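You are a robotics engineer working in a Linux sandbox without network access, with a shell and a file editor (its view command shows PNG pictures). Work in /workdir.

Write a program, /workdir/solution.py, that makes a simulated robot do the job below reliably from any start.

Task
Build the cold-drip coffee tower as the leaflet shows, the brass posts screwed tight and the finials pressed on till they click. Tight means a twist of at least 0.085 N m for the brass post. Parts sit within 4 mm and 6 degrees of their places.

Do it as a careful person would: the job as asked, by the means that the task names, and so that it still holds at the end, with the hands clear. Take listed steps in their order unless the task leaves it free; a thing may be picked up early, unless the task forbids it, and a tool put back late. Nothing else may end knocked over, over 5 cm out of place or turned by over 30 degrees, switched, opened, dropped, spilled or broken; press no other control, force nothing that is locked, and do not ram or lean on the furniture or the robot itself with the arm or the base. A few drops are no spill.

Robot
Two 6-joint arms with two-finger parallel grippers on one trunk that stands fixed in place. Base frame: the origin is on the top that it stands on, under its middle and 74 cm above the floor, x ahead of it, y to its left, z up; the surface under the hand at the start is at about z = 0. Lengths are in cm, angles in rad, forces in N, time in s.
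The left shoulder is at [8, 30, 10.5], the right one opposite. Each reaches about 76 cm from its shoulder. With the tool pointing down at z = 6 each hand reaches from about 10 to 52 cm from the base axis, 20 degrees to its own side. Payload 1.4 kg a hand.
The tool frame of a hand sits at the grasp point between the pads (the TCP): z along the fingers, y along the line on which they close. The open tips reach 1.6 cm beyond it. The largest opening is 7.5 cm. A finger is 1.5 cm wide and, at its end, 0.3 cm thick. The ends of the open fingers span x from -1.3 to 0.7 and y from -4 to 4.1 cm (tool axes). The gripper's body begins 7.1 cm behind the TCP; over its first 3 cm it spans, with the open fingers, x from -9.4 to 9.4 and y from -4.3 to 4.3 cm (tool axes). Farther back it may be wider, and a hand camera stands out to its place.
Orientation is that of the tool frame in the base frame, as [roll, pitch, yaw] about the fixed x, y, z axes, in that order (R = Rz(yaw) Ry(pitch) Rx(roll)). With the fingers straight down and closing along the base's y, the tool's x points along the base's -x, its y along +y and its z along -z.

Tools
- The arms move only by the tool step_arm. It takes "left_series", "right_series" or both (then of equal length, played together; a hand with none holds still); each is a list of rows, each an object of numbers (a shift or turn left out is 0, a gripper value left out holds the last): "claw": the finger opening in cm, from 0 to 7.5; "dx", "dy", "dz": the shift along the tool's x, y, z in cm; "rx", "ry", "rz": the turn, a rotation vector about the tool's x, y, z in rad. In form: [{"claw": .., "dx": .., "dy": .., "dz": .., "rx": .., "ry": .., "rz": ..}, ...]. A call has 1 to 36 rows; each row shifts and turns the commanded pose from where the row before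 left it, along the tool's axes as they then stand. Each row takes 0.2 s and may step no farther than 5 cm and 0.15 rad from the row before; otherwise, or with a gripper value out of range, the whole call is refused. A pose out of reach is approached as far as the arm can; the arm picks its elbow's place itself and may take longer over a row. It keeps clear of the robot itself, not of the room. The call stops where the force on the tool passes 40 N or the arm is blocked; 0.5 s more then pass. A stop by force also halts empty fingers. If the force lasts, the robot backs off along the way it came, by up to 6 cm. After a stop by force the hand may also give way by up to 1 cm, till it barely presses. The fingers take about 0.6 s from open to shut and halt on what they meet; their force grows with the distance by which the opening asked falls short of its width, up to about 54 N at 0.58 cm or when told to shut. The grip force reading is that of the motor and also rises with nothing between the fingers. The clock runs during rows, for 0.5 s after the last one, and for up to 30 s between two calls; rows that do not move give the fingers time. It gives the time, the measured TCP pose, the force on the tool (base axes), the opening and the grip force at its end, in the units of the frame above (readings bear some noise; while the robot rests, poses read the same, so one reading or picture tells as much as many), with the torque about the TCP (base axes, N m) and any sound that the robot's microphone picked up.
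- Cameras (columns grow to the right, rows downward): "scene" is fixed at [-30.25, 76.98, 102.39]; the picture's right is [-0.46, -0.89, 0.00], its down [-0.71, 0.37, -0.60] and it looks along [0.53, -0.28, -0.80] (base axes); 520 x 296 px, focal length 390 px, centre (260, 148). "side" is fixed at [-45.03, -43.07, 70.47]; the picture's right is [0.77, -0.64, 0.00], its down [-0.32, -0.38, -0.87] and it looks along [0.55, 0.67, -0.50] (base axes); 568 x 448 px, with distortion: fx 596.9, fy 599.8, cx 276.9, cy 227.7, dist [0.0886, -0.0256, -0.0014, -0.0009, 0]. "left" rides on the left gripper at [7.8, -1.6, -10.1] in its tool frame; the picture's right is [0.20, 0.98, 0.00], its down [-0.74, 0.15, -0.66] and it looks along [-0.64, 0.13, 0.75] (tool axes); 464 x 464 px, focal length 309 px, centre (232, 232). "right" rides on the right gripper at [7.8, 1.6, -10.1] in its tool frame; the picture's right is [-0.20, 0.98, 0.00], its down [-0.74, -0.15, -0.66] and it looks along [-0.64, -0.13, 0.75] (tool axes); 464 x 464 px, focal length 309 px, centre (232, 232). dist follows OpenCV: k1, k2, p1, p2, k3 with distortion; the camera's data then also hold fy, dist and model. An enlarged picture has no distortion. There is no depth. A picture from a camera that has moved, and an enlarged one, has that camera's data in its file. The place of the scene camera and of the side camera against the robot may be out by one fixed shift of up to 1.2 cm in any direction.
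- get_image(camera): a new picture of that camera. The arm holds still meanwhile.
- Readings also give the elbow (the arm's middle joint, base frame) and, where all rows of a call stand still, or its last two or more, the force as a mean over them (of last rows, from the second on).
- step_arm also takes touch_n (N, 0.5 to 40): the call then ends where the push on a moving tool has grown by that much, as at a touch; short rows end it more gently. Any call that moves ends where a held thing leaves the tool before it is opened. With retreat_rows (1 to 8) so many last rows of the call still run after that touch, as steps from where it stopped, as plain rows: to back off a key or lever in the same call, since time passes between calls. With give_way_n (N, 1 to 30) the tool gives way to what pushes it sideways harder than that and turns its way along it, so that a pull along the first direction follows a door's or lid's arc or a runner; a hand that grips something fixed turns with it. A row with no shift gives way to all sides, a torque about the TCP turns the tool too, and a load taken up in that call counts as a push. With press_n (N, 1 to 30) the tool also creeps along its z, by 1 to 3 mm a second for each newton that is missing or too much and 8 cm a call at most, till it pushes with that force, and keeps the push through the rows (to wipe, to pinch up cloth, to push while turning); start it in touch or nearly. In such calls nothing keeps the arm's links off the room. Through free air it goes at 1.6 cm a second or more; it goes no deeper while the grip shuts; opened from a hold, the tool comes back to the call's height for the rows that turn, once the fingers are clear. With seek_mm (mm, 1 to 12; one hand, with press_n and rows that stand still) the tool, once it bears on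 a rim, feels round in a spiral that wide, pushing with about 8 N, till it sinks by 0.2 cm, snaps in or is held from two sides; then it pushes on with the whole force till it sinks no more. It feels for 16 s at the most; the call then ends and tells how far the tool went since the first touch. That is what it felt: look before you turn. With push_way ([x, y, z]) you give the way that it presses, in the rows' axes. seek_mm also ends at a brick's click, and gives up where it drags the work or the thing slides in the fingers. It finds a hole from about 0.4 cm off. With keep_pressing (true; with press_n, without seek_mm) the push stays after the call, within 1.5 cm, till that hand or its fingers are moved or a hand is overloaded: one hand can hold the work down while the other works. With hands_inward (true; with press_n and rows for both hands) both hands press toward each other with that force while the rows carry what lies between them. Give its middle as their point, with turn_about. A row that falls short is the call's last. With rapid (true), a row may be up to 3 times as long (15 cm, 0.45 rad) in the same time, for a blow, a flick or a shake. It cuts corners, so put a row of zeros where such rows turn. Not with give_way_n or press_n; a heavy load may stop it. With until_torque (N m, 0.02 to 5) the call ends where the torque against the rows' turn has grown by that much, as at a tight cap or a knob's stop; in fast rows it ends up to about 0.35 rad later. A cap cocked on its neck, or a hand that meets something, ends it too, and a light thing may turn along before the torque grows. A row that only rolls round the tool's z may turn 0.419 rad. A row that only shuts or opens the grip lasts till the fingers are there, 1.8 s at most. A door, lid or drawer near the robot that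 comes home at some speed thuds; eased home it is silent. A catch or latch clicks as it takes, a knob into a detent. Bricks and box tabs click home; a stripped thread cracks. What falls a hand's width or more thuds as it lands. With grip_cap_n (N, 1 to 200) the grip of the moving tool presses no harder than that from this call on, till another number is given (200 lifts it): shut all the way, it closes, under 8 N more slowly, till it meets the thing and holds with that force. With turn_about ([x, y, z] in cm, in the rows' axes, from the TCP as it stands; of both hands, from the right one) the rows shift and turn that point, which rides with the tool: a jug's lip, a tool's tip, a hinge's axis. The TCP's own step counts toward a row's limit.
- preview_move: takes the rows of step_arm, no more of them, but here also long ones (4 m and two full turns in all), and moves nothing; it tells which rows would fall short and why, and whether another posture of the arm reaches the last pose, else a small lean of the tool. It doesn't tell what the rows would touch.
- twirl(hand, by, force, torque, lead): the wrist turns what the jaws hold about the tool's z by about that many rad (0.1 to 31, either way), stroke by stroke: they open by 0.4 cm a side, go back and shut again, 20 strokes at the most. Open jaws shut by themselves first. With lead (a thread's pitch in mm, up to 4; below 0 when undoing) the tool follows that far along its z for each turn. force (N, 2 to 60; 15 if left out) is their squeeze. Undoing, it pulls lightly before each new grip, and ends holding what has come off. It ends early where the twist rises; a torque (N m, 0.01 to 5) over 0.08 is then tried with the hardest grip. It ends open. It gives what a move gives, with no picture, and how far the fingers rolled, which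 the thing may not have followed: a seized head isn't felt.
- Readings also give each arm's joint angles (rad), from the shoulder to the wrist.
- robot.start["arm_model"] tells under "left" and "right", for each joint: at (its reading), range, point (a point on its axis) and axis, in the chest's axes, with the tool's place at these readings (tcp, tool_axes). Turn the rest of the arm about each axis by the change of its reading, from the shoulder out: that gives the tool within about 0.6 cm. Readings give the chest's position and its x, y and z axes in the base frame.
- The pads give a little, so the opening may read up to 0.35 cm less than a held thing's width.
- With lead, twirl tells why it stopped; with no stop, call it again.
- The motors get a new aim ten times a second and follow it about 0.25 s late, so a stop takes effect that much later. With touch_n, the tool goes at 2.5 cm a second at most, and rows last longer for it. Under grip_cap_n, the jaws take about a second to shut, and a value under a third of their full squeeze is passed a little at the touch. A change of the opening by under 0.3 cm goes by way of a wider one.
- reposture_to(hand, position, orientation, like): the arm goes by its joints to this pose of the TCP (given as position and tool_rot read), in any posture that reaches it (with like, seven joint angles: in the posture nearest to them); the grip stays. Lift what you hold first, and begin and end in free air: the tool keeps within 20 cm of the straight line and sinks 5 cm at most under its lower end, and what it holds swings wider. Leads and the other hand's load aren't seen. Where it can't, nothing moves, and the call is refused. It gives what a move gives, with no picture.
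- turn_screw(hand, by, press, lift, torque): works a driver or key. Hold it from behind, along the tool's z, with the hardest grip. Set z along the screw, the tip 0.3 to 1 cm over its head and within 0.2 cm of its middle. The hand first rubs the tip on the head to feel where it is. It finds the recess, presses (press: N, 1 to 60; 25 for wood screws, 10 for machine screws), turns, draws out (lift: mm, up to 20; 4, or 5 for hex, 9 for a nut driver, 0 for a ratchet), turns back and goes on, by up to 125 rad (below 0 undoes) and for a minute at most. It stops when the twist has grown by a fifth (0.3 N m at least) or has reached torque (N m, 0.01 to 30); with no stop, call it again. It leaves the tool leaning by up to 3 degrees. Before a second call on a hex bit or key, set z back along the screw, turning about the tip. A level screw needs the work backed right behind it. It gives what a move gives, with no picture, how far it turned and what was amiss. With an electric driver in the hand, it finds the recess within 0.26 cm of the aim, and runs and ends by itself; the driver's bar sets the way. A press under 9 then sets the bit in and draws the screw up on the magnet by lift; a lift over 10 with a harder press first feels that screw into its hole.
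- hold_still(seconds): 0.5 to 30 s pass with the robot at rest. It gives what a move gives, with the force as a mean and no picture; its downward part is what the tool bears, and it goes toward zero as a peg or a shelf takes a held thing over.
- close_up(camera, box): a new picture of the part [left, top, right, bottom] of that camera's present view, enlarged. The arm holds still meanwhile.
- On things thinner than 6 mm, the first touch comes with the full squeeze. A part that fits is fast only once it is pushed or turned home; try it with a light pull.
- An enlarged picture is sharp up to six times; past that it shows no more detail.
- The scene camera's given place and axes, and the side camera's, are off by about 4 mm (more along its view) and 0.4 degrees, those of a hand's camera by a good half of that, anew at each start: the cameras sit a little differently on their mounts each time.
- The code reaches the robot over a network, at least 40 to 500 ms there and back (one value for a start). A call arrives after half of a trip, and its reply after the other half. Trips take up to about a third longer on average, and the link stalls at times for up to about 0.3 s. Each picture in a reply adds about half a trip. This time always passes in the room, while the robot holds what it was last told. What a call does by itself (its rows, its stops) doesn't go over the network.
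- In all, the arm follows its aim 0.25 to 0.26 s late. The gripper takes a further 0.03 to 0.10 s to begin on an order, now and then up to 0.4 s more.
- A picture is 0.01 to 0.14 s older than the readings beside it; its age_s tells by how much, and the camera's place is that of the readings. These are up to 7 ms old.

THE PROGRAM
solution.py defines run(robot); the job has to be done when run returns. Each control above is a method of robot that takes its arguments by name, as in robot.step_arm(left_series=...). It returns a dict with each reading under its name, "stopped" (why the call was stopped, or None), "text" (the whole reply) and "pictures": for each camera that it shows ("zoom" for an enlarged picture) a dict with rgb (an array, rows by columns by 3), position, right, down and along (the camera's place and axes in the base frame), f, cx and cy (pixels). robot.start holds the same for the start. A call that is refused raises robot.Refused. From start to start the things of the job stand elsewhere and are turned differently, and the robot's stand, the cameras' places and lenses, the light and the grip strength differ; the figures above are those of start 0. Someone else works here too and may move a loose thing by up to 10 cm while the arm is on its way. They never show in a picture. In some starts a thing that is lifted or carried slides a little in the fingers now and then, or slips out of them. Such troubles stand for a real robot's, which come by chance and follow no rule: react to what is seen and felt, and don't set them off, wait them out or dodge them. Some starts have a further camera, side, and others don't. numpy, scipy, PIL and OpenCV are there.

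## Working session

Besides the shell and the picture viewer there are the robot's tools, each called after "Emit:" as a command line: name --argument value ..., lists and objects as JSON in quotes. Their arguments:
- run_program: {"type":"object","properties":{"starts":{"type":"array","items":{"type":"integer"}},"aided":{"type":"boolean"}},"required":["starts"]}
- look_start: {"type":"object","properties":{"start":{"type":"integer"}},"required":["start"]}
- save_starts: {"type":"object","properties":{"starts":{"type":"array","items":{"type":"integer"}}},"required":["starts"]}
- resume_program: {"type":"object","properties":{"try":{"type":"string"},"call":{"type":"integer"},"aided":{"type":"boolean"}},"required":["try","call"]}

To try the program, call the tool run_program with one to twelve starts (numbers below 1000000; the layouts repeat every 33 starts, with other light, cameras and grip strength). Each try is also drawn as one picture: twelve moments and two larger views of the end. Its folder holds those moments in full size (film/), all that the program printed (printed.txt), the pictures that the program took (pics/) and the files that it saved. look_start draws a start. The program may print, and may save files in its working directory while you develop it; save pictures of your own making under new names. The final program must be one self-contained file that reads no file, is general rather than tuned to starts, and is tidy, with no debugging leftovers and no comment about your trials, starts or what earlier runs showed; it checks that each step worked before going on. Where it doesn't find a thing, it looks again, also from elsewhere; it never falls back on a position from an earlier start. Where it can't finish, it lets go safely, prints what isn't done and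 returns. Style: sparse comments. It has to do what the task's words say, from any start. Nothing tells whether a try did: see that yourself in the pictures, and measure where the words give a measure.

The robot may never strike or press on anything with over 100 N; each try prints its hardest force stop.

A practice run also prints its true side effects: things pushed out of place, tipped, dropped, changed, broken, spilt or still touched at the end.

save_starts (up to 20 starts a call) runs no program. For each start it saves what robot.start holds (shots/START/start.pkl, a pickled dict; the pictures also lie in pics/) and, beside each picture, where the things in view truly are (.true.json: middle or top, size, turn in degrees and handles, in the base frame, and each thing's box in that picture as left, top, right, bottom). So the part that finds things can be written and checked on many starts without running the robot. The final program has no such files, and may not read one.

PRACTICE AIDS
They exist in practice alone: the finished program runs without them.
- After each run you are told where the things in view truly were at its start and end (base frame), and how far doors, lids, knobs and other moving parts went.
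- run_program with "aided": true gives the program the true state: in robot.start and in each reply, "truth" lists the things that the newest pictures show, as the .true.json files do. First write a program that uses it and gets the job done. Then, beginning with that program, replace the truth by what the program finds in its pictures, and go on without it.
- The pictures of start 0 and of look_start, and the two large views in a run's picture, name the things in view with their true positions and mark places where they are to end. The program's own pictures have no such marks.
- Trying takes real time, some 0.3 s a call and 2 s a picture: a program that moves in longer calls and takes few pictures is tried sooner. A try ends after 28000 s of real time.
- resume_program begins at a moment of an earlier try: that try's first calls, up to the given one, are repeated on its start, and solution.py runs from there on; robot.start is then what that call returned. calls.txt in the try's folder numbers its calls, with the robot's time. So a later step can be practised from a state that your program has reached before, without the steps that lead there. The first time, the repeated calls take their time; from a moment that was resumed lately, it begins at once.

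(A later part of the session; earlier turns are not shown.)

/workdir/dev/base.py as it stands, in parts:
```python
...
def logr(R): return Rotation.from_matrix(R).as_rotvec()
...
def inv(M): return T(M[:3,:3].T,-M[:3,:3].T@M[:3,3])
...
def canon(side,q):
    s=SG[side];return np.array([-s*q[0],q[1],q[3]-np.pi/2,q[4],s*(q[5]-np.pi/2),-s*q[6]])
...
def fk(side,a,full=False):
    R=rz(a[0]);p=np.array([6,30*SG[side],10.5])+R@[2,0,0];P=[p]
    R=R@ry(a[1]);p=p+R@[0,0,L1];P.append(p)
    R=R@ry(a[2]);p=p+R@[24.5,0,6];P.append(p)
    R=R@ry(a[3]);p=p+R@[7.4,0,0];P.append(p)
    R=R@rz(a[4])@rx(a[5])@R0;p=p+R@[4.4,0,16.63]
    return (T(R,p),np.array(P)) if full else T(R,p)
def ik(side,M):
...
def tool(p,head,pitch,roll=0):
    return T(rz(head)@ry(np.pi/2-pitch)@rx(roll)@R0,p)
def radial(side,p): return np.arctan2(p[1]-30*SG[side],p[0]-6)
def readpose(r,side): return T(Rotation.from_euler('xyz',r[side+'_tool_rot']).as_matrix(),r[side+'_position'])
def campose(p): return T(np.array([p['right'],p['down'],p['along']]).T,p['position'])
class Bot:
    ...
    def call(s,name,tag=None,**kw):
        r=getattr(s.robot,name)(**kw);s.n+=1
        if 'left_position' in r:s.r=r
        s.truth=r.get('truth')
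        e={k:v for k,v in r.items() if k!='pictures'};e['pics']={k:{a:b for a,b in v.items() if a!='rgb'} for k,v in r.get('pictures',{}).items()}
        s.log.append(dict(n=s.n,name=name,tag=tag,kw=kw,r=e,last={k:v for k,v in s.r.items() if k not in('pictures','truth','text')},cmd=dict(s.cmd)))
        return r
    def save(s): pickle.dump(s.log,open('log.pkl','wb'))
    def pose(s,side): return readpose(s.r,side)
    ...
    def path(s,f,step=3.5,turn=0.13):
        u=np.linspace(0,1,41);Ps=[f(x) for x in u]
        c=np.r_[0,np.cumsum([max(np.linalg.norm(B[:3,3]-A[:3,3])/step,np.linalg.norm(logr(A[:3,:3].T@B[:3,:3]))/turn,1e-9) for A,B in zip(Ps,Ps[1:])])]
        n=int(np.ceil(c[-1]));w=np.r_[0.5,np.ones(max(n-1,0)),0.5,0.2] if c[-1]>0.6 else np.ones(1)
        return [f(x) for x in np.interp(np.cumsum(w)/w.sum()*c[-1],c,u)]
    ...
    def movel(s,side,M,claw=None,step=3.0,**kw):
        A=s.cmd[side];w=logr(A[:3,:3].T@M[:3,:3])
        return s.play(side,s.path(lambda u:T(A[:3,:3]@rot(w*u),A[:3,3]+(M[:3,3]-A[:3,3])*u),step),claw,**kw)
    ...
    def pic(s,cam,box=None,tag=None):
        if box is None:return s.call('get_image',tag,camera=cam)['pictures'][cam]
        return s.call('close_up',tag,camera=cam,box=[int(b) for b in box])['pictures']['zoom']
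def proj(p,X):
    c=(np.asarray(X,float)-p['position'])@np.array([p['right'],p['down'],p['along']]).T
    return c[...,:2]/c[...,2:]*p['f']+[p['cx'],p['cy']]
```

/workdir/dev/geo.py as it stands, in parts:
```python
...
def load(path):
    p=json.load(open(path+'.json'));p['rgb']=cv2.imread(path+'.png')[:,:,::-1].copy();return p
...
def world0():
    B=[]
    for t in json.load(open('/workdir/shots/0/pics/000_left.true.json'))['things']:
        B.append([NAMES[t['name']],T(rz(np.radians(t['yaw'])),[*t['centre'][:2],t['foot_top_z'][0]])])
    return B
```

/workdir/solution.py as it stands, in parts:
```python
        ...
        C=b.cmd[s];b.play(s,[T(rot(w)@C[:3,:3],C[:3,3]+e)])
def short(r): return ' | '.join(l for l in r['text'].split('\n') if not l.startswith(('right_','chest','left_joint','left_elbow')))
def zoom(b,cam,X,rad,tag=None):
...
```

View /workdir/my/a.png

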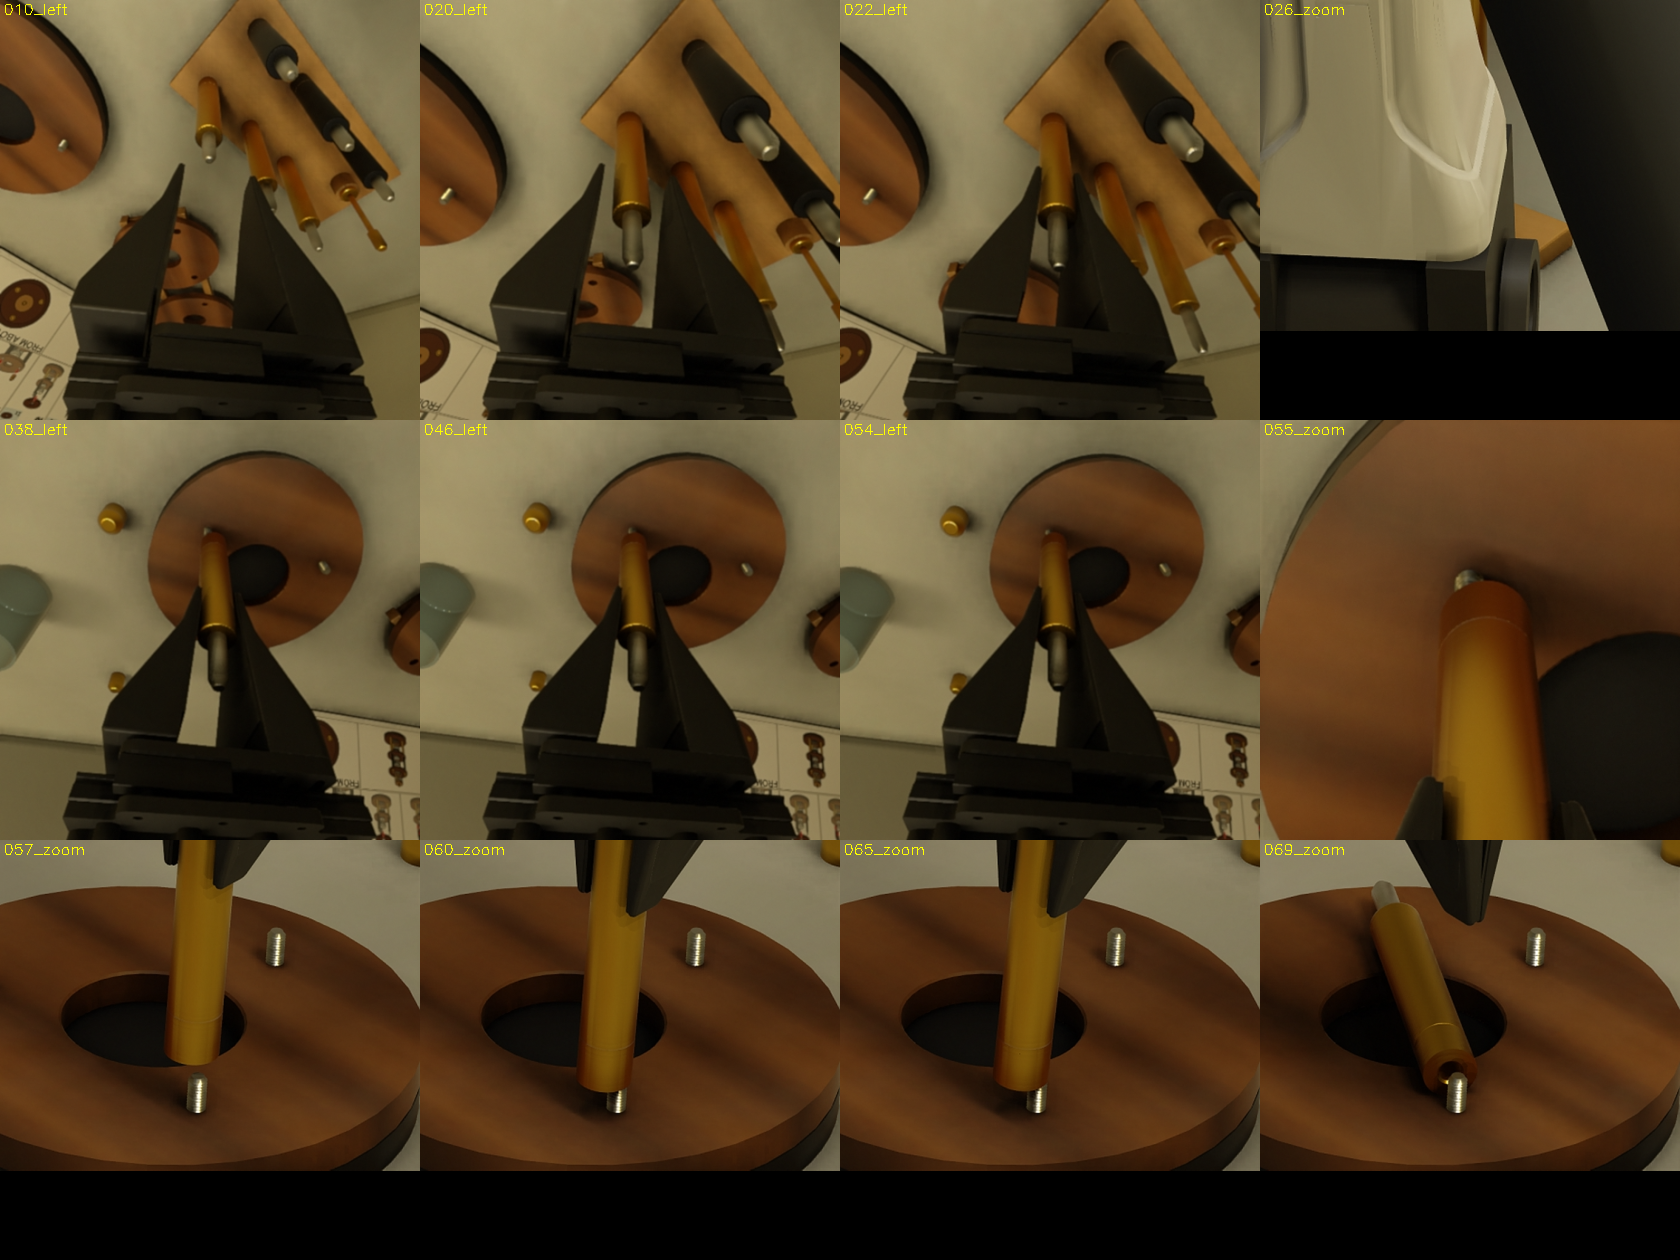

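```bash
cd /workdir; cat > my/fr.py <<'E'
import sys;sys.path.insert(0,'/workdir/dev')
from base import *
L=pickle.load(open(sys.argv[1]+'/log.pkl','rb'));s=sys.argv[2];prev=None
f=lambda v:' '.join('%5.0f'%x for x in v*1000)
for e in L:
    if e['name']!='step_arm':continue
    c=ik(s,e['cmd'][s]);r=ik(s,readpose(e['last'],s))
    if prev is not None: print('%3d'%e['n'],'dcmd',f(c-prev),'|dq',f(r-pr),'|cmd-read',' '.join('%5.1f'%x for x in (c-r)*1000))
    prev=c;pr=r
E
python my/fr.py runs/010_start0 left | head -48
```

```text
  2 dcmd   741  -286   293    -7    -0   -62 |dq   735  -288   295    -2    11   -48 |cmd-read   6.0  -2.4   5.0  -4.6  -3.6  -3.0
  3 dcmd     6    -2     5    -5    -4    -3 |dq     8    -1     5    -1    -2    -1 |cmd-read   4.1  -3.6   5.3  -8.6  -5.2  -4.8
  4 dcmd    -2    -1     0    -4    -2    -2 |dq     2    -1    -0     0    -0    -0 |cmd-read   0.5  -3.9   5.6 -12.7  -6.8  -6.4
  5 dcmd    -4    -0     0    -4    -2    -2 |dq    -5    -0     3    -4    -0    -5 |cmd-read   2.3  -3.8   3.3 -12.5  -8.4  -2.6
  6 dcmd     2     0    -2     0    -2     4 |dq     3    -2     2    -5    -5     2 |cmd-read   1.4  -1.5  -1.4  -7.0  -4.9  -0.5
  7 dcmd    -1     2    -5     6     4     2 |dq    -1    -0    -1     1     0    -1 |cmd-read   1.4   0.9  -5.2  -2.6  -1.3   2.4
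  8 dcmd    -0     2    -4     4     4     3 |dq    -1     3    -7     2     2    -1 |cmd-read   2.4   0.6  -2.1  -0.4   0.3   6.5
 10 dcmd    -1     4   279  -276     1    -2 |dq     1     3   275  -264    -0     4 |cmd-read  -0.1   2.1   2.1 -13.2   1.6  -0.1
 11 dcmd    -0     2     2   -13     2    -0 |dq    -2     2     6   -19    -0     1 |cmd-read   1.9   2.0  -1.9  -7.2   3.2  -1.0
 12 dcmd     2    -0    -4     6     2    -1 |dq     3     2    -2    -1     2    -2 |cmd-read   0.6   0.1  -3.6  -0.5   2.6  -0.3
 13 dcmd    -1    -2    -2     7    -1     1 |dq     1    -2    -2     0    -2     1 |cmd-read  -1.8   0.8  -3.4   5.6   4.2  -0.7
 14 dcmd    -2     1     0     6     2    -0 |dq    -5    -1    -1     5     2    -1 |cmd-read   0.5   2.7  -2.5   6.8   3.8  -0.4
 15 dcmd     2     2     1     1    -0     0 |dq     4     1    -0     2    -1     0 |cmd-read  -1.3   3.8  -1.1   6.3   4.4  -0.2
 16 dcmd    -2     1     1    -0     1     0 |dq    -4     0     1    -1     1    -1 |cmd-read   0.7   4.5  -0.6   7.1   3.8   0.8
 18 dcmd     0     0     0     0     0     0 |dq    -2     1    -1     2    -6     1 |cmd-read   2.7   3.9   0.4   4.7  10.0  -0.2
 20 dcmd     1   -16  -147   154    -4     0 |dq    -1    -8  -147   150     2    -3 |cmd-read   4.9  -4.5   0.6   8.9   3.6   2.9
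 23 dcmd  -496   106  -190    84    -0   224 |dq  -490    91  -174    76    -3   218 |cmd-read  -1.3  10.3 -14.5  17.1   6.5   8.9
 24 dcmd  -224   173  -175     2     0  -224 |dq  -224   178  -184     8    -1  -205 |cmd-read  -2.1   5.6  -4.8  11.0   7.7 -10.9
 25 dcmd     0    -4    92   -88     0     0 |dq     0    -1    88   -71     0    -3 |cmd-read  -2.3   2.9  -1.4  -5.5   7.6  -8.1
 26 dcmd    -2     3    -1    -5     8    -8 |dq    -5     3    -1    -7     9    -5 |cmd-read   0.6   2.7  -2.3  -4.3   6.0 -11.1
 27 dcmd     3    -0    -1     1    -2    -3 |dq     1    -1     1    -2     2   -10 |cmd-read   2.7   3.5  -4.1  -1.3   2.4  -3.8
 28 dcmd     2     1    -2     3    -4     7 |dq     4     3    -2     1    -2     1 |cmd-read   1.0   1.0  -3.6   0.5   0.8   2.7
 29 dcmd    -2    -2     1     2    -2     6 |dq    -1    -0    -0     0     0     1 |cmd-read   0.5  -1.4  -2.7   2.0  -0.8   8.4
 30 dcmd    -0    -2     1     2    -2     6 |dq    -2     0    -2     2     0     4 |cmd-read   2.1  -4.0   0.5   1.5  -2.4  10.2
 31 dcmd     2    -3     3    -1    -2     2 |dq     1    -0    -0     0     0     3 |cmd-read   2.8  -6.3   3.7   0.7  -4.0   8.9
 33 dcmd    -6    -6     8    -2    -2    -8 |dq    -5    -9    12    -3    -0     1 |cmd-read   1.7  -3.6  -0.5   2.0  -5.6   0.0
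 34 dcmd    -1     3    -4     1    -2    -9 |dq    -1    -4     3    -2    -0    -1 |cmd-read   1.4   3.1  -8.0   4.9  -7.1  -8.1
 35 dcmd    -0     7    -8     3    -2    -8 |dq     1     8   -12     2    -5    -3 |cmd-read   0.1   1.3  -3.6   6.2  -3.6 -13.3
 36 dcmd    -1    -2     4     1     4    -5 |dq    -2    -2     6     0    -0   -12 |cmd-read   0.8   2.0  -5.7   7.6   0.0  -6.4
 37 dcmd     1     1    -2     1     4     7 |dq     2     2    -3     1     2    -0 |cmd-read  -0.5   0.6  -4.4   7.7   1.6   0.5
 38 dcmd    -1    -1     1     0     2     7 |dq     0     0    -2     0     0     0 |cmd-read  -1.9  -1.0  -0.6   7.5   3.2   7.2
 40 dcmd     1    -1     3    -0     2     9 |dq     0     0     1     0    -0     9 |cmd-read  -0.7  -1.6   0.6   6.9   4.9   7.6
 41 dcmd     1    -1     1    -1     2     0 |dq     4    -1     1     0    -0     6 |cmd-read  -3.0  -1.4   1.1   6.2   6.5   2.4
 42 dcmd    -2     0     1    -1     2    -5 |dq    -3    -0    -1     1     0     0 |cmd-read  -2.5  -0.9   2.6   4.3   8.0  -2.8
 43 dcmd     1     0     1    -2     2    -5 |dq    -3     0     4    -2     3    -1 |cmd-read   1.2  -0.6  -0.1   4.7   6.4  -7.0
 44 dcmd     4     0    -3     0    -2    -4 |dq     5    -1     0     1    -0    -1 |cmd-read   0.2   0.4  -2.9   4.5   4.8  -9.8
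 45 dcmd    -1     1    -3    -0    -2    -3 |dq    -1     1    -1    -0    -0    -1 |cmd-read   0.3   0.4  -4.9   4.5   3.2 -11.6
 50 dcmd    -0     3    79   -83    -5    10 |dq    -4    -1    38   -29    -0     0 |cmd-read   3.8   4.3  36.1 -49.4  -1.6  -2.0
 53 dcmd    -4    -4   -36    49     2     2 |dq    -9     4    -3     2    18    -6 |cmd-read   8.9  -3.7   3.0  -2.4 -17.9   5.9
```

```bash
cd /workdir; cat > my/fr2.py <<'E'
import sys;sys.path.insert(0,'/workdir/dev')
from base import *
L=pickle.load(open(sys.argv[1]+'/log.pkl','rb'));s=sys.argv[2];prev=None
f=lambda v:' '.join('%5.0f'%x for x in v*1000)
g=lambda v:' '.join('%5.1f'%x for x in v*1000)
for e in L:
    q=canon(s,e['last'][s+'_joint angles'])
    if e['name']=='get_image' and s in e['r']['pics']:
        C=campose(e['r']['pics'][s]);A=inv(readpose(e['last'],s))@C;B=inv(fk(s,q))@C;print('   cam',A[:3,3],B[:3,3],np.degrees(logr(A[:3,:3])),e['r']['pics'][s].keys() if e['n']<12 else '')
    if e['name']!='step_arm':continue
    c=ik(s,e['cmd'][s]);r=ik(s,readpose(e['last'],s))
    if prev is not None: print('%3d'%e['n'],'dcmd',f(c-prev),'|dq',f(q-pr),'|cmd-q',f(c-q),'| ik-q',g(r-q))
    prev=c;pr=q
E
python my/fr2.py runs/010_start0 left | sed -n 1,60p
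```

```text
  2 dcmd   741  -286   293    -7    -0   -62 |dq   735  -288   294     0    10   -49 |cmd-q     7    -1     5    -6    -3    -2 | ik-q   0.6   1.1  -0.4  -1.1   0.4   1.0
  3 dcmd     6    -2     5    -5    -4    -3 |dq     9     0     5    -2    -1     0 |cmd-q     4    -4     5    -8    -6    -5 | ik-q  -0.6   0.0  -0.7   0.3  -0.6  -0.2
  4 dcmd    -2    -1     0    -4    -2    -2 |dq     1    -2     0     0     0     0 |cmd-q     1    -3     5   -12    -7    -7 | ik-q   0.2   1.0  -0.7   0.3  -0.6  -0.4
  5 dcmd    -4    -0     0    -4    -2    -2 |dq    -7     0     3    -5     0    -5 |cmd-q     4    -3     2   -12    -9    -3 | ik-q   1.8   0.7  -1.0   0.9  -0.6  -0.8
  6 dcmd     2     0    -2     0    -2     4 |dq     4    -1     0    -4    -6     0 |cmd-q     2    -2    -0    -7    -5     0 | ik-q   0.5  -0.5   1.3  -0.2   0.2   0.9
  7 dcmd    -1     2    -5     6     4     2 |dq    -2     0     0     0     0     0 |cmd-q     3     0    -5    -2    -1     3 | ik-q   1.7  -0.7   0.3   1.0   0.2   0.1
  8 dcmd    -0     2    -4     4     4     3 |dq     2     1    -5     2     2     0 |cmd-q     1     2    -4     1     0     5 | ik-q  -1.5   1.0  -1.5   1.1   0.2  -1.1
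   cam [  7.809  -1.519 -10.057] [  7.793  -1.55  -10.079] [-34.403 -28.069  74.555] dict_keys(['position', 'right', 'down', 'along', 'f', 'cx', 'cy', 'age_s'])
 10 dcmd    -1     4   279  -276     1    -2 |dq     0     2   274  -264     0     3 |cmd-q    -0     4     1   -12     2     0 | ik-q  -0.3   1.9  -0.9   1.5   0.2   0.1
 11 dcmd    -0     2     2   -13     2    -0 |dq    -2     4     5   -17     0     0 |cmd-q     1     2    -2    -8     3    -0 | ik-q  -0.5   0.1   0.2  -0.7   0.2   1.0
 12 dcmd     2    -0    -4     6     2    -1 |dq     4     0     0    -2     2     0 |cmd-q    -1     2    -6     0     3    -1 | ik-q  -1.1   1.9  -2.0   0.8   0.4  -0.7
 13 dcmd    -1    -2    -2     7    -1     1 |dq     0     0    -5     2    -2     0 |cmd-q    -2     0    -2     5     4    -0 | ik-q   0.0  -0.6   0.9  -0.8   0.2   0.4
 14 dcmd    -2     1     0     6     2    -0 |dq    -4     0     0     5     2     0 |cmd-q    -0     1    -2     6     4    -1 | ik-q  -0.8  -1.9   0.3  -0.8   0.2  -0.4
 15 dcmd     2     2     1     1    -0     0 |dq     4     0     0     0     0     0 |cmd-q    -2     3    -1     7     4    -0 | ik-q  -0.6  -1.1  -0.2   0.8  -0.8  -0.2
 16 dcmd    -2     1     1    -0     1     0 |dq    -4     0     0     0     0     0 |cmd-q     0     4     0     7     4    -0 | ik-q  -0.4  -0.7   0.7  -0.4   0.4  -1.0
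   cam [  7.827  -1.55  -10.077] [  7.838  -1.565 -10.07 ] [-34.264 -28.011  74.672] 
 18 dcmd     0     0     0     0     0     0 |dq    -3     0     0     2    -5    -2 |cmd-q     3     4     0     5     9     2 | ik-q   0.5  -0.1  -0.3  -0.0  -0.8   1.9
   cam [  7.792  -1.559 -10.081] [  7.788  -1.534 -10.087] [-34.408 -27.906  74.597] 
 20 dcmd     1   -16  -147   154    -4     0 |dq     0    -7  -147   150     1    -1 |cmd-q     5    -5     0     9     4     3 | ik-q  -0.3  -0.6  -0.5  -0.3   0.2   0.1
 23 dcmd  -496   106  -190    84    -0   224 |dq  -489    90  -176    75    -3   219 |cmd-q    -2    11   -13    17     7     8 | ik-q  -0.8   0.3   1.1   0.3   0.3  -0.4
 24 dcmd  -224   173  -175     2     0  -224 |dq  -225   178  -183     9     0  -206 |cmd-q    -2     6    -5    10     7   -10 | ik-q   0.5   0.2  -0.4  -1.1  -0.9   0.9
 25 dcmd     0    -4    92   -88     0     0 |dq     2    -1    89   -74     0    -1 |cmd-q    -4     3    -2    -4     7    -9 | ik-q  -1.3   0.3  -1.0   1.4  -0.8  -0.9
 26 dcmd    -2     3    -1    -5     8    -8 |dq    -7     3     0    -5     9    -6 |cmd-q     1     3    -4    -5     5   -11 | ik-q   0.5   0.4  -1.6  -0.3  -0.6  -0.0
 27 dcmd     3    -0    -1     1    -2    -3 |dq     1    -2     0    -2     1   -10 |cmd-q     3     5    -5    -1     3    -4 | ik-q   0.3   1.4  -0.7  -0.1   0.4  -0.3
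 28 dcmd     2     1    -2     3    -4     7 |dq     4     4    -4     0    -1     0 |cmd-q     1     2    -3     2     0     3 | ik-q   0.1   0.7   0.9   1.0  -0.6   0.5
 29 dcmd    -2    -2     1     2    -2     6 |dq    -2     0     2     0     0     0 |cmd-q     1    -1    -4     3    -1    10 | ik-q   0.9   0.6  -1.3   1.4  -0.6   1.3
 30 dcmd    -0    -2     1     2    -2     6 |dq    -2     0    -2     2     0     7 |cmd-q     3    -3    -1     3    -3     8 | ik-q   0.8   0.8  -1.6   1.4  -0.6  -1.8
 31 dcmd     2    -3     3    -1    -2     2 |dq     2    -2     0     0     0     2 |cmd-q     3    -4     2     2    -5     8 | ik-q  -0.2   2.5  -1.7   1.7  -0.6  -0.8
   cam [  7.891  -1.544 -10.042] [  7.861  -1.561 -10.041] [-34.467 -28.03   74.692] 
 33 dcmd    -6    -6     8    -2    -2    -8 |dq    -5    -7    11    -2     0     0 |cmd-q     2    -3    -1     3    -6     1 | ik-q   0.2   0.7  -0.9   0.8  -0.6   0.6
 34 dcmd    -1     3    -4     1    -2    -9 |dq     0    -3     3     0     0     0 |cmd-q     1     3    -8     4    -8    -8 | ik-q  -0.6  -0.2  -0.4  -0.8  -0.6  -0.2
 35 dcmd    -0     7    -8     3    -2    -8 |dq     0    10   -14     2    -6    -4 |cmd-q     0    -1    -2     5    -3   -12 | ik-q   0.4  -1.8   1.7  -1.2   0.2   0.8
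 36 dcmd    -1    -2     4     1     4    -5 |dq    -2    -5     9    -2     0   -12 |cmd-q     1     3    -7     8     0    -6 | ik-q   0.4   0.7  -0.9   0.8   0.2   0.8
 37 dcmd     1     1    -2     1     4     7 |dq     2     2    -3     0     2     0 |cmd-q    -0     1    -6    10     2     1 | ik-q   0.3   0.9  -1.4   2.0   0.2   0.7
 38 dcmd    -1    -1     1     0     2     7 |dq     0     1    -4     2     0     2 |cmd-q    -1    -1    -0     8     3     6 | ik-q   0.5   0.0   0.2   0.4   0.2  -1.1
   cam [  7.863  -1.569 -10.083] [  7.868  -1.571 -10.085] [-34.39  -27.96   74.707] 
 40 dcmd     1    -1     3    -0     2     9 |dq     0    -1     4     0     0     7 |cmd-q    -0    -1    -2     8     5     9 | ik-q   0.7   1.1  -2.4   0.9   0.2   1.1
 41 dcmd     1    -1     1    -1     2     0 |dq     3     0     0     0     0     5 |cmd-q    -2    -1    -1     7     7     4 | ik-q   1.2   0.3  -1.8   1.1   0.2   1.6
 42 dcmd    -2     0     1    -1     2    -5 |dq    -1     0     0     0     0     0 |cmd-q    -3    -1    -0     7     8    -1 | ik-q  -0.7   0.1  -2.7   2.3   0.2   1.7
 43 dcmd     1     0     1    -2     2    -5 |dq    -4     0     3    -2     4     0 |cmd-q     1    -0    -2     7     6    -6 | ik-q   0.2   0.3  -1.6   2.0  -0.6   0.6
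 44 dcmd     4     0    -3     0    -2    -4 |dq     5     0    -2     2     0     0 |cmd-q     0    -0    -2     5     4   -11 | ik-q  -0.2  -0.5   0.5   0.6  -0.6  -0.7
 45 dcmd    -1     1    -3    -0    -2    -3 |dq    -1     0     0     0     0     0 |cmd-q     0     1    -5     5     3   -13 | ik-q  -0.2   0.5  -0.4   0.4  -0.6  -1.8
   cam [  7.853  -1.569 -10.067] [  7.845  -1.597 -10.068] [-34.426 -28.092  74.66 ] 
 50 dcmd    -0     3    79   -83    -5    10 |dq    -4     0    37   -28     0    -2 |cmd-q     4     4    36   -50    -2    -2 | ik-q   0.1  -0.6   0.2  -1.0  -0.6   0.5
 53 dcmd    -4    -4   -36    49     2     2 |dq    -9     3    -5     2    17    -5 |cmd-q     9    -4     5    -3   -18     5 | ik-q   0.2   0.1   2.2  -0.6   0.3  -0.4
```

```bash
cd /workdir; cat > dev/lib1.py <<'E'
FR=np.array([2,4,4,9,6,9])*1e-3
def short(r): return ' | '.join(l for l in r['text'].split('\n') if not l.startswith(('right_','chest','left_joint','left_elbow','left joints','left_tool_rot'))).replace('left_','')
def zoom(b,cam,X,rad,tag=None):
    p=b.robot.start['pictures'].get(cam) if cam in('side','scene') else None
    if p is None: p=b.pics.get(cam) if cam in('side','scene') and cam in b.pics else b.pics.__setitem__(cam,b.pic(cam)) or b.pics[cam]
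    u=proj(p,X);h=rad*p['f']/np.linalg.norm(np.array(p['position'])-X);H,W=p['rgb'].shape[:2];w=h*W/H
    u=np.clip(u,[w,h],[W-w,H-h]);return b.pic(cam,[u[0]-w,u[1]-h,u[0]+w,u[1]+h],tag)
def near(b,X,name):
    c=[t for t in b.truth if t['name']==name];t=min(c,key=lambda t:np.linalg.norm(np.array(t['centre'][:2])-X[:2]));return t
def tt(t): return '%s yaw %s tilt %s z %s'%(t['centre'],t['yaw'],t['tilt'],t['foot_top_z'])
def qread(b,s): return (ik(s,b.pose(s))+b.q(s))/2
def fine(b,s,M,step=0.4,free=True,**kw):
    d=b.dirs.setdefault(s,np.zeros(6));q=qread(b,s);c=ik(s,b.cmd[s]);g=ik(s,M)
    if free: b.bias[s]=c-q-FR*d
    d2=np.clip(d+np.sign(g-q)*np.maximum(abs(g-q)-0.0008,0)/0.0015,-1,1);b.dirs[s]=d2
    r=b.movel(s,fk(s,g+b.bias[s]+FR*d2),step=step,**kw)
    print('  fine',np.round((b.pose(s)[:3,3]-M[:3,3])*10,1),np.round((qread(b,s)-g)*1000),np.round(d2,1))
    return r
def start(robot,run=None,n=None):
    b=Bot(robot);b.dirs={};b.bias={};b.pics={}
    if run:
        L=pickle.load(open(f'/workdir/runs/{run}/log.pkl','rb'));e=[e for e in L if e['n']==n][0];b.cmd=e['cmd'];b.n=n
    return b
E
cat > dev/exp2.py <<'E'
def run(robot):
    b=start(robot,'010_start0',45);s='left'
    S=np.array([36.47-2.75,37.05-4.76,3.55]);h=radial(s,S)
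    M=lambda z:tool([33.70,32.15,z],h,0)
    b.movel(s,M(14))
    for z in(13.0,12.3,11.8): fine(b,s,M(z))
    zoom(b,'side',S+[0,0,3],5);print(tt(near(b,S,'brass post')))
    for z in (11.2,10.6,10.0):
        r=fine(b,s,M(z),free=False);print(short(r));zoom(b,'side',S+[0,0,3],5);print(tt(near(b,S,'brass post')))
    for k in range(5):
        for i in range(2):
            r=b.call('step_arm',left_series=[{'rz':0.2}]*5,until_torque=0.1);print(short(r));zoom(b,'side',S+[0,0,3],5);print(tt(near(b,S,'brass post')))
            if r['stopped']: b.save();return
        if near(b,S,'brass post')['foot_top_z'][0]>3.3: break
        r=b.call('step_arm',left_series=[{'claw':2.6}]*3+[{'rz':-0.4}]*5+[{}]+[{'claw':0}]*3);print('  back',short(r))
    b.save()
E
cat dev/base.py dev/lib1.py dev/exp2.py > solution.py
```

```text
(no output)
```

Emit:
resume_program --try "010_start0" --call 45 --aided true

```text
start 0: the program ran to its end; ended at 102 s after 37 calls; force stops 0; side effects: dt low0 is still touched; picture: runs/011_start0/film.png
truly, at the start (base frame, cm): tall glass beaker middle [45.0, 17.7, 3.7], turned -52.0 degrees; beaker collar middle [9.2, 7.0, 0.9], turned -1.0 degrees; narrow coffee glass middle [24.2, -3.6, 3.3], turned 74.0 degrees; stemmed steel filter middle [36.9, -0.5, 1.9], turned -89.0 degrees; steel drip spreader middle [26.6, 19.1, 0.9], turned -132.0 degrees; wide water glass middle [34.6, 8.7, 3.6], turned -28.0 degrees; wooden water lid middle [20.7, 29.1, 0.9], turned 51.0 degrees; brass drip valve middle [13.1, 60.9, 5.8], turned -75.0 degrees; round deck middle [36.1, 60.1, 1.9], turned -111.0 degrees; round deck middle [42.1, 76.0, 1.9], turned -111.0 degrees; black post middle [14.9, 43.3, 6.3], turned -75.0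 degrees; black post middle [13.5, 48.6, 6.3], turned -75.0 degrees; black post middle [12.1, 53.9, 6.3], turned -75.0 degrees; brass post middle [20.3, 44.8, 6.7], turned -75.0 degrees; brass finial middle [35.5, 25.3, 1.1], turned -102.0 degrees; brass post middle [18.9, 50.1, 6.7], turned -75.0 degrees
truly, at the end (base frame, cm): tall glass beaker middle [45.0, 17.7, 3.7], turned -52.0 degrees; beaker collar middle [9.2, 7.0, 0.9], turned -1.0 degrees; narrow coffee glass middle [24.2, -3.6, 3.3], turned 74.0 degrees; stemmed steel filter middle [36.9, -0.5, 1.9], turned -89.0 degrees; steel drip spreader middle [26.6, 19.1, 0.9], turned -132.0 degrees; wide water glass middle [34.6, 8.7, 3.6], turned -28.0 degrees; wooden water lid middle [20.7, 29.1, 0.9], turned 51.0 degrees; brass drip valve middle [13.0, 60.9, 5.8], turned -75.0 degrees; round deck middle [36.1, 60.1, 1.9], turned -111.0 degrees; round deck middle [42.1, 76.0, 1.9], turned -111.0 degrees; black post middle [14.9, 43.3, 6.3], turned -75.0 degrees; black post middle [13.5, 48.6, 6.3], turned -75.0 degrees; black post middle [12.1, 53.9, 6.3], turned -75.0 degrees; brass post middle [33.7, 32.2, 8.5], turned 44.0 degrees; brass finial middle [35.5, 25.3, 1.1], turned -102.0 degrees; brass post middle [18.9, 50.1, 6.7], turned -75.0 degrees
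: [-4.7, 0.0, -0.7] | mean force: [-3.5, 0.19, -0.37] | wrist_torque: [-0.27, -0.02, -0.02] | width: 1.61 | finger_force: 54.0
time_s: 69.1 | position: [33.68, 32.13, 9.83] | contact_force: [3.5, -0.5, -0.1] | wrist_torque: [0.05, 0.05, 0.04] | width: 1.58 | finger_force: 54.0
[33.7, 32.2, 8.6] yaw 77.0 tilt 0 z [2.7, 14.5]
time_s: 71.2 | position: [33.85, 32.11, 9.8] | contact_force: [3.7, 1.6, -0.4] | wrist_torque: [-0.1, -0.33, 0.03] | width: 1.58 | finger_force: 53.7
[33.7, 32.2, 8.6] yaw 20.0 tilt 0 z [2.7, 14.5]
  back time_s: 75.5 | position: [33.61, 32.19, 10.03] | contact_force: [-1.5, -0.4, -0.8] | mean force: [-2.32, 0.05, -0.26] | wrist_torque: [-0.22, -0.06, -0.05] | width: 1.6 | finger_force: 54.0
time_s: 77.6 | position: [33.72, 32.12, 9.92] | contact_force: [2.1, 0.6, 1.8] | wrist_torque: [-0.14, -0.04, 0.07] | width: 1.6 | finger_force: 54.0
[33.7, 32.2, 8.6] yaw -34.0 tilt 0 z [2.7, 14.5]
time_s: 79.7 | position: [33.85, 32.15, 9.87] | contact_force: [1.9, -0.2, 0.2] | wrist_torque: [-0.13, -0.34, 0.02] | width: 1.59 | finger_force: 53.7
[33.7, 32.2, 8.5] yaw -91.0 tilt 0 z [2.6, 14.4]
  back time_s: 84.0 | position: [33.72, 32.1, 9.91] | contact_force: [2.5, 1.4, 2.0] | mean force: [-0.08, 0.39, 0.22] | wrist_torque: [-0.27, 0.04, -0.03] | width: 1.62 | finger_force: 53.9
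time_s: 86.6 | position: [33.79, 32.07, 9.78] | contact_force: [2.0, 0.1, 0.2] | wrist_torque: [-0.14, -0.03, 0.02] | width: 1.58 | finger_force: 54.4
[33.7, 32.2, 8.5] yaw -146.0 tilt 0 z [2.6, 14.4]
time_s: 88.7 | position: [33.81, 32.04, 9.72] | contact_force: [2.2, 0.7, -1.1] | wrist_torque: [-0.17, -0.24, 0.06] | width: 1.57 | finger_force: 54.6
[33.7, 32.2, 8.5] yaw 156.0 tilt 0 z [2.6, 14.4]
  back time_s: 92.9 | position: [33.88, 32.15, 9.95] | contact_force: [-2.1, 0.3, 0.6] | mean force: [-2.57, 0.27, -0.38] | wrist_torque: [-0.31, -0.03, 0.0] | width: 1.62 | finger_force: 54.0
time_s: 95.2 | position: [33.87, 31.95, 9.86] | contact_force: [5.4, -0.7, -0.9] | wrist_torque: [-0.09, 0.15, 0.03] | width: 1.61 | finger_force: 53.5
[33.7, 32.2, 8.5] yaw 101.0 tilt 0 z [2.6, 14.4]
time_s: 97.3 | position: [33.79, 31.86, 9.77] | contact_force: [1.9, 0.7, 0.6] | wrist_torque: [-0.26, -0.27, 0.06] | width: 1.6 | finger_force: 53.7
[33.7, 32.2, 8.5] yaw 44.0 tilt 0 z [2.6, 14.4]
  back time_s: 101.8 | position: [33.68, 32.09, 9.95] | contact_force: [-3.4, 0.7, 0.2] | mean force: [-3.46, 0.31, 0.04] | wrist_torque: [-0.32, -0.08, 0.01] | width: 1.57 | finger_force: 54.1
```

```bash
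cd /workdir; head -22 runs/011_start0/printed.txt | cut -c1-250
```

```text
  fine [-3.2  0.4 -0.3] [ 3. -3.  6.  6.  0. -3.] [ 1.   0.   1.  -1.  -0.7 -0.9]
  fine [-0.5 -0.9  0.2] [-3. -0. -0.  2. -0. -2.] [-0.6  1.   1.  -1.  -0.7  0.3]
  fine [ 0.4  0.1 -0.2] [ 1.  5. -4.  3.  0. -3.] [ 0.8  1.   1.  -1.  -0.7  1. ]
[33.7, 32.3, 9.9] yaw -116.0 tilt 1 z [4.0, 15.8]
  fine [0.4 0.8 1.9] [  3.   4. -12.  10.   0.   0.] [ 0.8 -1.   1.  -1.  -0.7  1. ]
time_s: 53.6 | position: [33.74, 32.23, 11.39] | contact_force: [1.0, -0.8, 2.9] | wrist_torque: [0.02, 0.01, 0.02] | width: 1.58 | finger_force: 53.8
[33.7, 32.3, 9.5] yaw -116.0 tilt 1 z [3.6, 15.4]
  fine [-0.4  0.1  7. ] [  1.  -8. -19.  22.  -2.   1.] [-0.8 -1.   1.  -1.  -0.7  1. ]
time_s: 55.6 | position: [33.66, 32.16, 11.3] | contact_force: [3.2, 0.4, 17.2] | wrist_torque: [-0.01, -0.09, 0.05] | width: 1.58 | finger_force: 54.2
[33.7, 32.3, 9.5] yaw -116.0 tilt 1 z [3.6, 15.4]
  fine [-3.  -0.1  9. ] [  2. -11. -22.  36.  -2.   1.] [-1.   1.   1.  -1.  -0.2  1. ]
time_s: 57.7 | position: [33.4, 32.14, 10.9] | contact_force: [2.2, 0.0, 27.3] | wrist_torque: [0.04, -0.27, 0.03] | width: 1.58 | finger_force: 54.3
[33.6, 32.3, 9.5] yaw -116.0 tilt 2 z [3.6, 15.4]
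time_s: 60.2 | position: [33.72, 32.21, 10.16] | contact_force: [3.0, -1.8, 10.4] | wrist_torque: [-0.16, 0.03, 0.03] | width: 1.6 | finger_force: 53.8
[33.7, 32.2, 8.6] yaw -170.0 tilt 0 z [2.7, 14.5]
time_s: 62.2 | position: [33.8, 32.2, 10.11] | contact_force: [0.8, -2.1, 6.2] | wrist_torque: [-0.18, 0.0, 0.05] | width: 1.6 | finger_force: 54.2
[33.7, 32.2, 8.6] yaw 132.0 tilt 0 z [2.7, 14.5]
  back time_s: 66.5 | position: [33.63, 32.13, 9.93] | contact_force: [-4.7, 0.0, -0.7] | mean force: [-3.5, 0.19, -0.37] | wrist_torque: [-0.27, -0.02, -0.02] | width: 1.61 | finger_force: 54.0
time_s: 69.1 | position: [33.68, 32.13, 9.83] | contact_force: [3.5, -0.5, -0.1] | wrist_torque: [0.05, 0.05, 0.04] | width: 1.58 | finger_force: 54.0
[33.7, 32.2, 8.6] yaw 77.0 tilt 0 z [2.7, 14.5]
time_s: 71.2 | position: [33.85, 32.11, 9.8] | contact_force: [3.7, 1.6, -0.4] | wrist_torque: [-0.1, -0.33, 0.03] | width: 1.58 | finger_force: 53.7
[33.7, 32.2, 8.6] yaw 20.0 tilt 0 z [2.7, 14.5]
```

```bash
cd /workdir; ls runs/011_start0/pics | grep png | tr '\n' ' '; python - <<'E'
import cv2,glob,numpy as np
fs=sorted(glob.glob('/workdir/runs/011_start0/pics/*zoom.png'))
fs=fs[:6]+fs[-1:]+[sorted(glob.glob('/workdir/runs/010_start0/pics/069_zoom.png'))[0]]
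ims=[cv2.resize(cv2.imread(f)[280:420,200:330],None,fx=3,fy=3,interpolation=cv2.INTER_CUBIC) for f in fs]
M=np.vstack([np.hstack(ims[:4]),np.hstack(ims[4:])]);cv2.imwrite('/workdir/my/a.png',(255*(M/255.)**0.7).astype(np.uint8))
E
```

```text
060_side.png 061_zoom.png 063_zoom.png 066_zoom.png 068_zoom.png 070_zoom.png 073_zoom.png 077_zoom.png 079_zoom.png 083_zoom.png 085_zoom.png 089_zoom.png 091_zoom.png 095_zoom.png 097_zoom.png 
```

View /workdir/my/a.png

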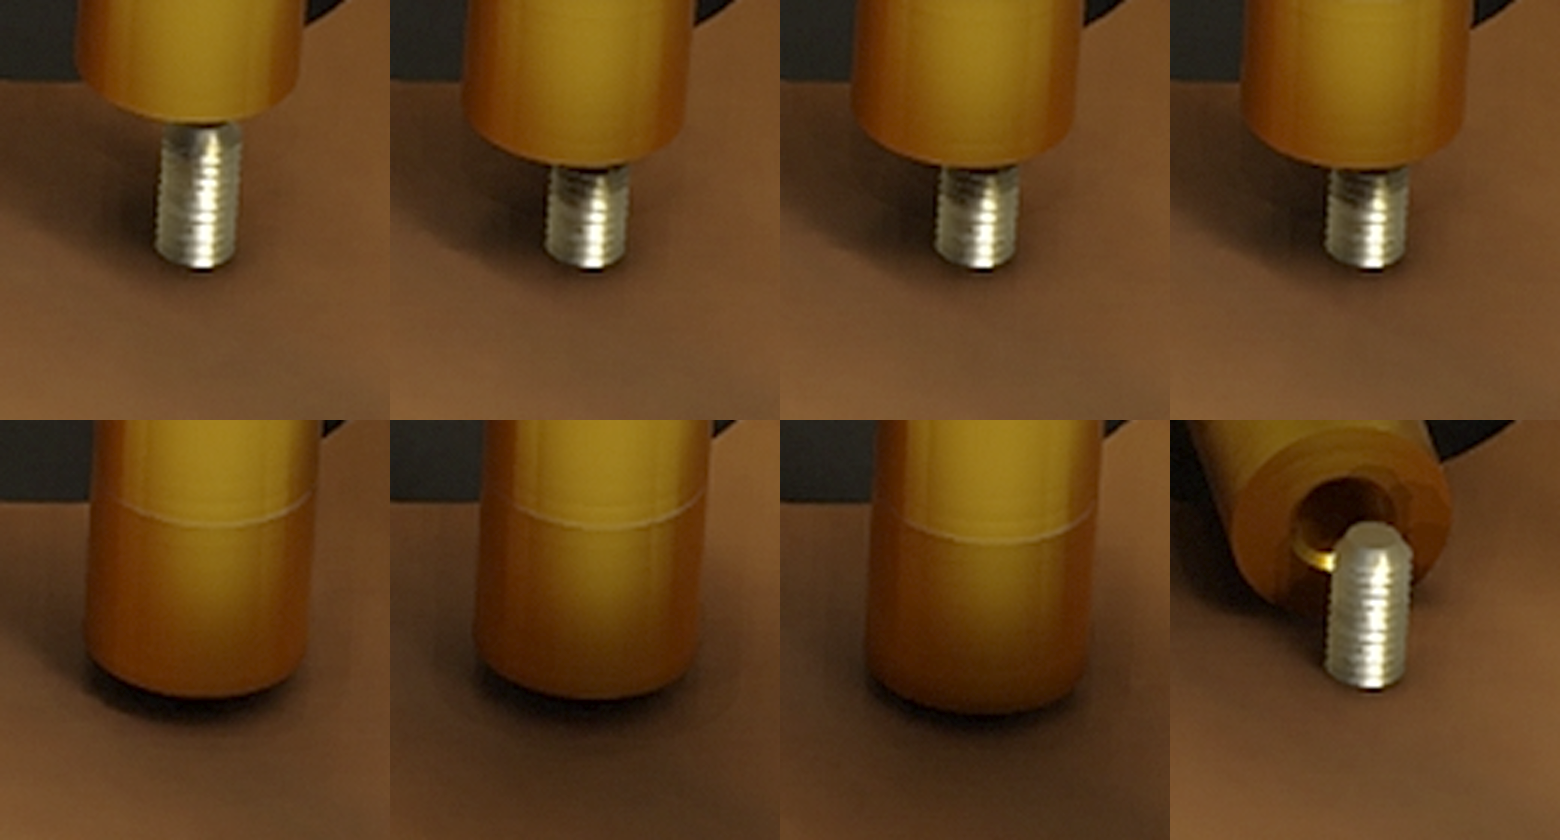

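```bash
cd /workdir; tail -3 runs/011_start0/calls.txt; cat > dev/exp3.py <<'E'
def run(robot):
    b=start(robot,'011_start0',82);s='left'
    S=np.array([36.47-2.75,37.05-4.76,3.55])
    def see():
        zoom(b,'side',S+[0,0,3],5);print('   ',tt(near(b,S,'brass post')))
    def sh(r): print(r['time_s'],r['left_position'],r['left_tool_rot'][2],r['left_wrist_torque'],r['stopped'],[l for l in r['text'].split('\n') if not l.startswith(('right','left','chest','time'))])
    for k in range(8):
        r=b.call('step_arm',left_series=[{'rz':0.2}]*10,until_torque=0.12);sh(r);see()
        if r['stopped']: break
        r=b.call('step_arm',left_series=[{'claw':2.6}]*3+[{'rz':-0.4}]*5+[{}]+[{'claw':0}]*3)
    for tq in(0.12,0.2,0.3,0.45,0.7,1.0):
        a=b.q(s)[5];n=int(abs(b.r['left_joint angles'][6]+1.0)/0.1)
        print('roll',b.r['left_joint angles'][6])
        r=b.call('step_arm',left_series=[{'claw':2.6}]*3+[{'rz':-0.3}]*2+[{}]+[{'claw':0}]*4);sh(r)
        r=b.call('step_arm',left_series=[{'rz':0.04}]*20,until_torque=tq);print('TQ',tq);sh(r);see()
    b.save()
E
cat dev/base.py dev/lib1.py dev/exp3.py > solution.py
```

```text
80 97.3 s step_arm
81 97.5 s close_up
82 101.8 s step_arm
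```

Emit:
resume_program --try "011_start0" --call 82 --aided true

```text
start 0: the program ran to its end; ended at 188 s after 36 calls; force stops 0; side effects: dt low0 is still touched; picture: runs/012_start0/film.png
truly, at the start (base frame, cm): tall glass beaker middle [45.0, 17.7, 3.7], turned -52.0 degrees; beaker collar middle [9.2, 7.0, 0.9], turned -1.0 degrees; narrow coffee glass middle [24.2, -3.6, 3.3], turned 74.0 degrees; stemmed steel filter middle [36.9, -0.5, 1.9], turned -89.0 degrees; steel drip spreader middle [26.6, 19.1, 0.9], turned -132.0 degrees; wide water glass middle [34.6, 8.7, 3.6], turned -28.0 degrees; wooden water lid middle [20.7, 29.1, 0.9], turned 51.0 degrees; brass drip valve middle [13.1, 60.9, 5.8], turned -75.0 degrees; round deck middle [36.1, 60.1, 1.9], turned -111.0 degrees; round deck middle [42.1, 76.0, 1.9], turned -111.0 degrees; black post middle [14.9, 43.3, 6.3], turned -75.0 degrees; black post middle [13.5, 48.6, 6.3], turned -75.0 degrees; black post middle [12.1, 53.9, 6.3], turned -75.0 degrees; brass post middle [20.3, 44.8, 6.7], turned -75.0 degrees; brass finial middle [35.5, 25.3, 1.1], turned -102.0 degrees; brass post middle [18.9, 50.1, 6.7], turned -75.0 degrees
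truly, at the end (base frame, cm): tall glass beaker middle [45.0, 17.7, 3.7], turned -52.0 degrees; beaker collar middle [9.2, 7.0, 0.9], turned -1.0 degrees; narrow coffee glass middle [24.2, -3.6, 3.3], turned 74.0 degrees; stemmed steel filter middle [36.9, -0.5, 1.9], turned -89.0 degrees; steel drip spreader middle [26.6, 19.1, 0.9], turned -132.0 degrees; wide water glass middle [34.6, 8.7, 3.6], turned -28.0 degrees; wooden water lid middle [20.7, 29.1, 0.9], turned 51.0 degrees; brass drip valve middle [13.0, 60.9, 5.8], turned -75.0 degrees; round deck middle [36.1, 60.1, 1.9], turned -111.0 degrees; round deck middle [42.1, 76.0, 1.9], turned -111.0 degrees; black post middle [14.9, 43.3, 6.3], turned -75.0 degrees; black post middle [13.5, 48.6, 6.3], turned -75.0 degrees; black post middle [12.1, 53.9, 6.3], turned -75.0 degrees; brass post middle [33.6, 32.4, 8.4], turned 167.0 degrees; brass finial middle [35.5, 25.3, 1.1], turned -102.0 degrees; brass post middle [18.9, 50.1, 6.7], turned -75.0 degrees
2.5, 14.3]
118.8 [33.8, 32.03, 9.78] 1.262 [-0.18, -0.16, 0.04] None []
    [33.7, 32.2, 8.4] yaw 66.0 tilt 0 z [2.5, 14.3]
125.8 [33.77, 32.03, 9.75] 1.261 [-0.15, -0.25, 0.02] None []
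    [33.7, 32.2, 8.4] yaw -45.0 tilt 0 z [2.5, 14.3]
133.2 [33.8, 32.1, 9.78] 1.256 [-0.2, -0.22, 0.03] None []
    [33.7, 32.2, 8.3] yaw -157.0 tilt 0 z [2.4, 14.2]
139.2 [33.75, 32.17, 9.82] 2.632 [-0.43, 0.59, -0.21] stopped in row 4 (left hand): the torque grew by the amount asked; the commanded pose is now the measured one ['stopped in row 4 (left hand): the torque grew by the amount asked; the commanded pose is now the measured one']
    [33.7, 32.2, 8.3] yaw 171.0 tilt 0 z [2.4, 14.2]
roll -0.515
143.1 [33.77, 32.16, 9.92] -3.009 [-0.29, 0.01, -0.03] None []
TQ 0.12
144.5 [33.79, 32.12, 9.91] -3.049 [-0.26, -0.1, -0.13] stopped in row 4 (left hand): the torque grew by the amount asked; the commanded pose is now the measured one ['stopped in row 4 (left hand): the torque grew by the amount asked; the commanded pose is now the measured one']
    [33.7, 32.2, 8.3] yaw 169.0 tilt 0 z [2.4, 14.2]
roll 0.01
148.2 [33.69, 32.04, 9.85] -2.442 [-0.24, 0.01, -0.09] None []
TQ 0.2
149.6 [33.7, 32.01, 9.82] -2.463 [-0.21, -0.31, 0.07] stopped in row 4 (left hand): the torque grew by the amount asked; the commanded pose is now the measured one ['stopped in row 4 (left hand): the torque grew by the amount asked; the commanded pose is now the measured one']
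    [33.7, 32.2, 8.3] yaw 169.0 tilt 0 z [2.4, 14.2]
roll 0.524
153.4 [33.64, 31.94, 9.75] -1.863 [0.0, 0.02, -0.07] None []
TQ 0.3
156.2 [33.65, 31.9, 9.74] -2.004 [-0.04, -0.26, 0.02] stopped in row 6 (left hand): the torque grew by the amount asked; the commanded pose is now the measured one ['stopped in row 6 (left hand): the torque grew by the amount asked; the commanded pose is now the measured one']
    [33.7, 32.2, 8.3] yaw 169.0 tilt 0 z [2.4, 14.2]
roll 0.937
160.1 [33.75, 31.76, 9.66] -1.407 [0.02, -0.07, -0.06] None []
TQ 0.45
167.2 [33.8, 32.19, 9.67] -2.152 [-0.15, -0.63, 0.4] None []
    [33.7, 32.3, 8.3] yaw 168.0 tilt 0 z [2.4, 14.2]
roll 0.803
171.1 [33.69, 31.9, 9.62] -1.602 [0.1, -0.1, 0.02] None []
TQ 0.7
177.8 [33.8, 32.2, 9.6] -2.356 [-0.19, -0.49, 0.31] None []
    [33.7, 32.3, 8.3] yaw 168.0 tilt 0 z [2.4, 14.2]
roll 0.618
181.7 [33.62, 31.85, 9.61] -1.803 [-0.08, -0.26, -0.1] None []
TQ 1.0
187.7 [33.72, 32.2, 9.6] -2.555 [-0.31, -0.68, 0.38] None []
    [33.6, 32.4, 8.4] yaw 167.0 tilt 1 z [2.5, 14.3]
```

```bash
cd /workdir; head -8 runs/012_start0/printed.txt | cut -c1-150; python - <<'E'
import cv2,glob,numpy as np
fs=sorted(glob.glob('/workdir/runs/012_start0/pics/*zoom.png'))
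a,b,c=[cv2.imread(f) for f in (fs[0],fs[-4],fs[-1])]
g=lambda x:cv2.cvtColor(x,cv2.COLOR_BGR2GRAY)
M=np.hstack([np.dstack([g(a),g(b),g(b)]),np.dstack([g(a),g(c),g(c)])]);cv2.imwrite('/workdir/my/a.png',(255*(M/255.)**0.6).astype(np.uint8))
E
```

```text
103.4 [33.79, 32.04, 9.79] 1.26 [-0.2, -0.31, 0.02] None []
    [33.7, 32.3, 8.5] yaw -69.0 tilt 0 z [2.6, 14.4]
111.3 [33.82, 32.07, 9.77] 1.26 [-0.17, -0.27, 0.05] None []
    [33.7, 32.3, 8.4] yaw 180.0 tilt 0 z [2.5, 14.3]
118.8 [33.8, 32.03, 9.78] 1.262 [-0.18, -0.16, 0.04] None []
    [33.7, 32.2, 8.4] yaw 66.0 tilt 0 z [2.5, 14.3]
125.8 [33.77, 32.03, 9.75] 1.261 [-0.15, -0.25, 0.02] None []
    [33.7, 32.2, 8.4] yaw -45.0 tilt 0 z [2.5, 14.3]
```

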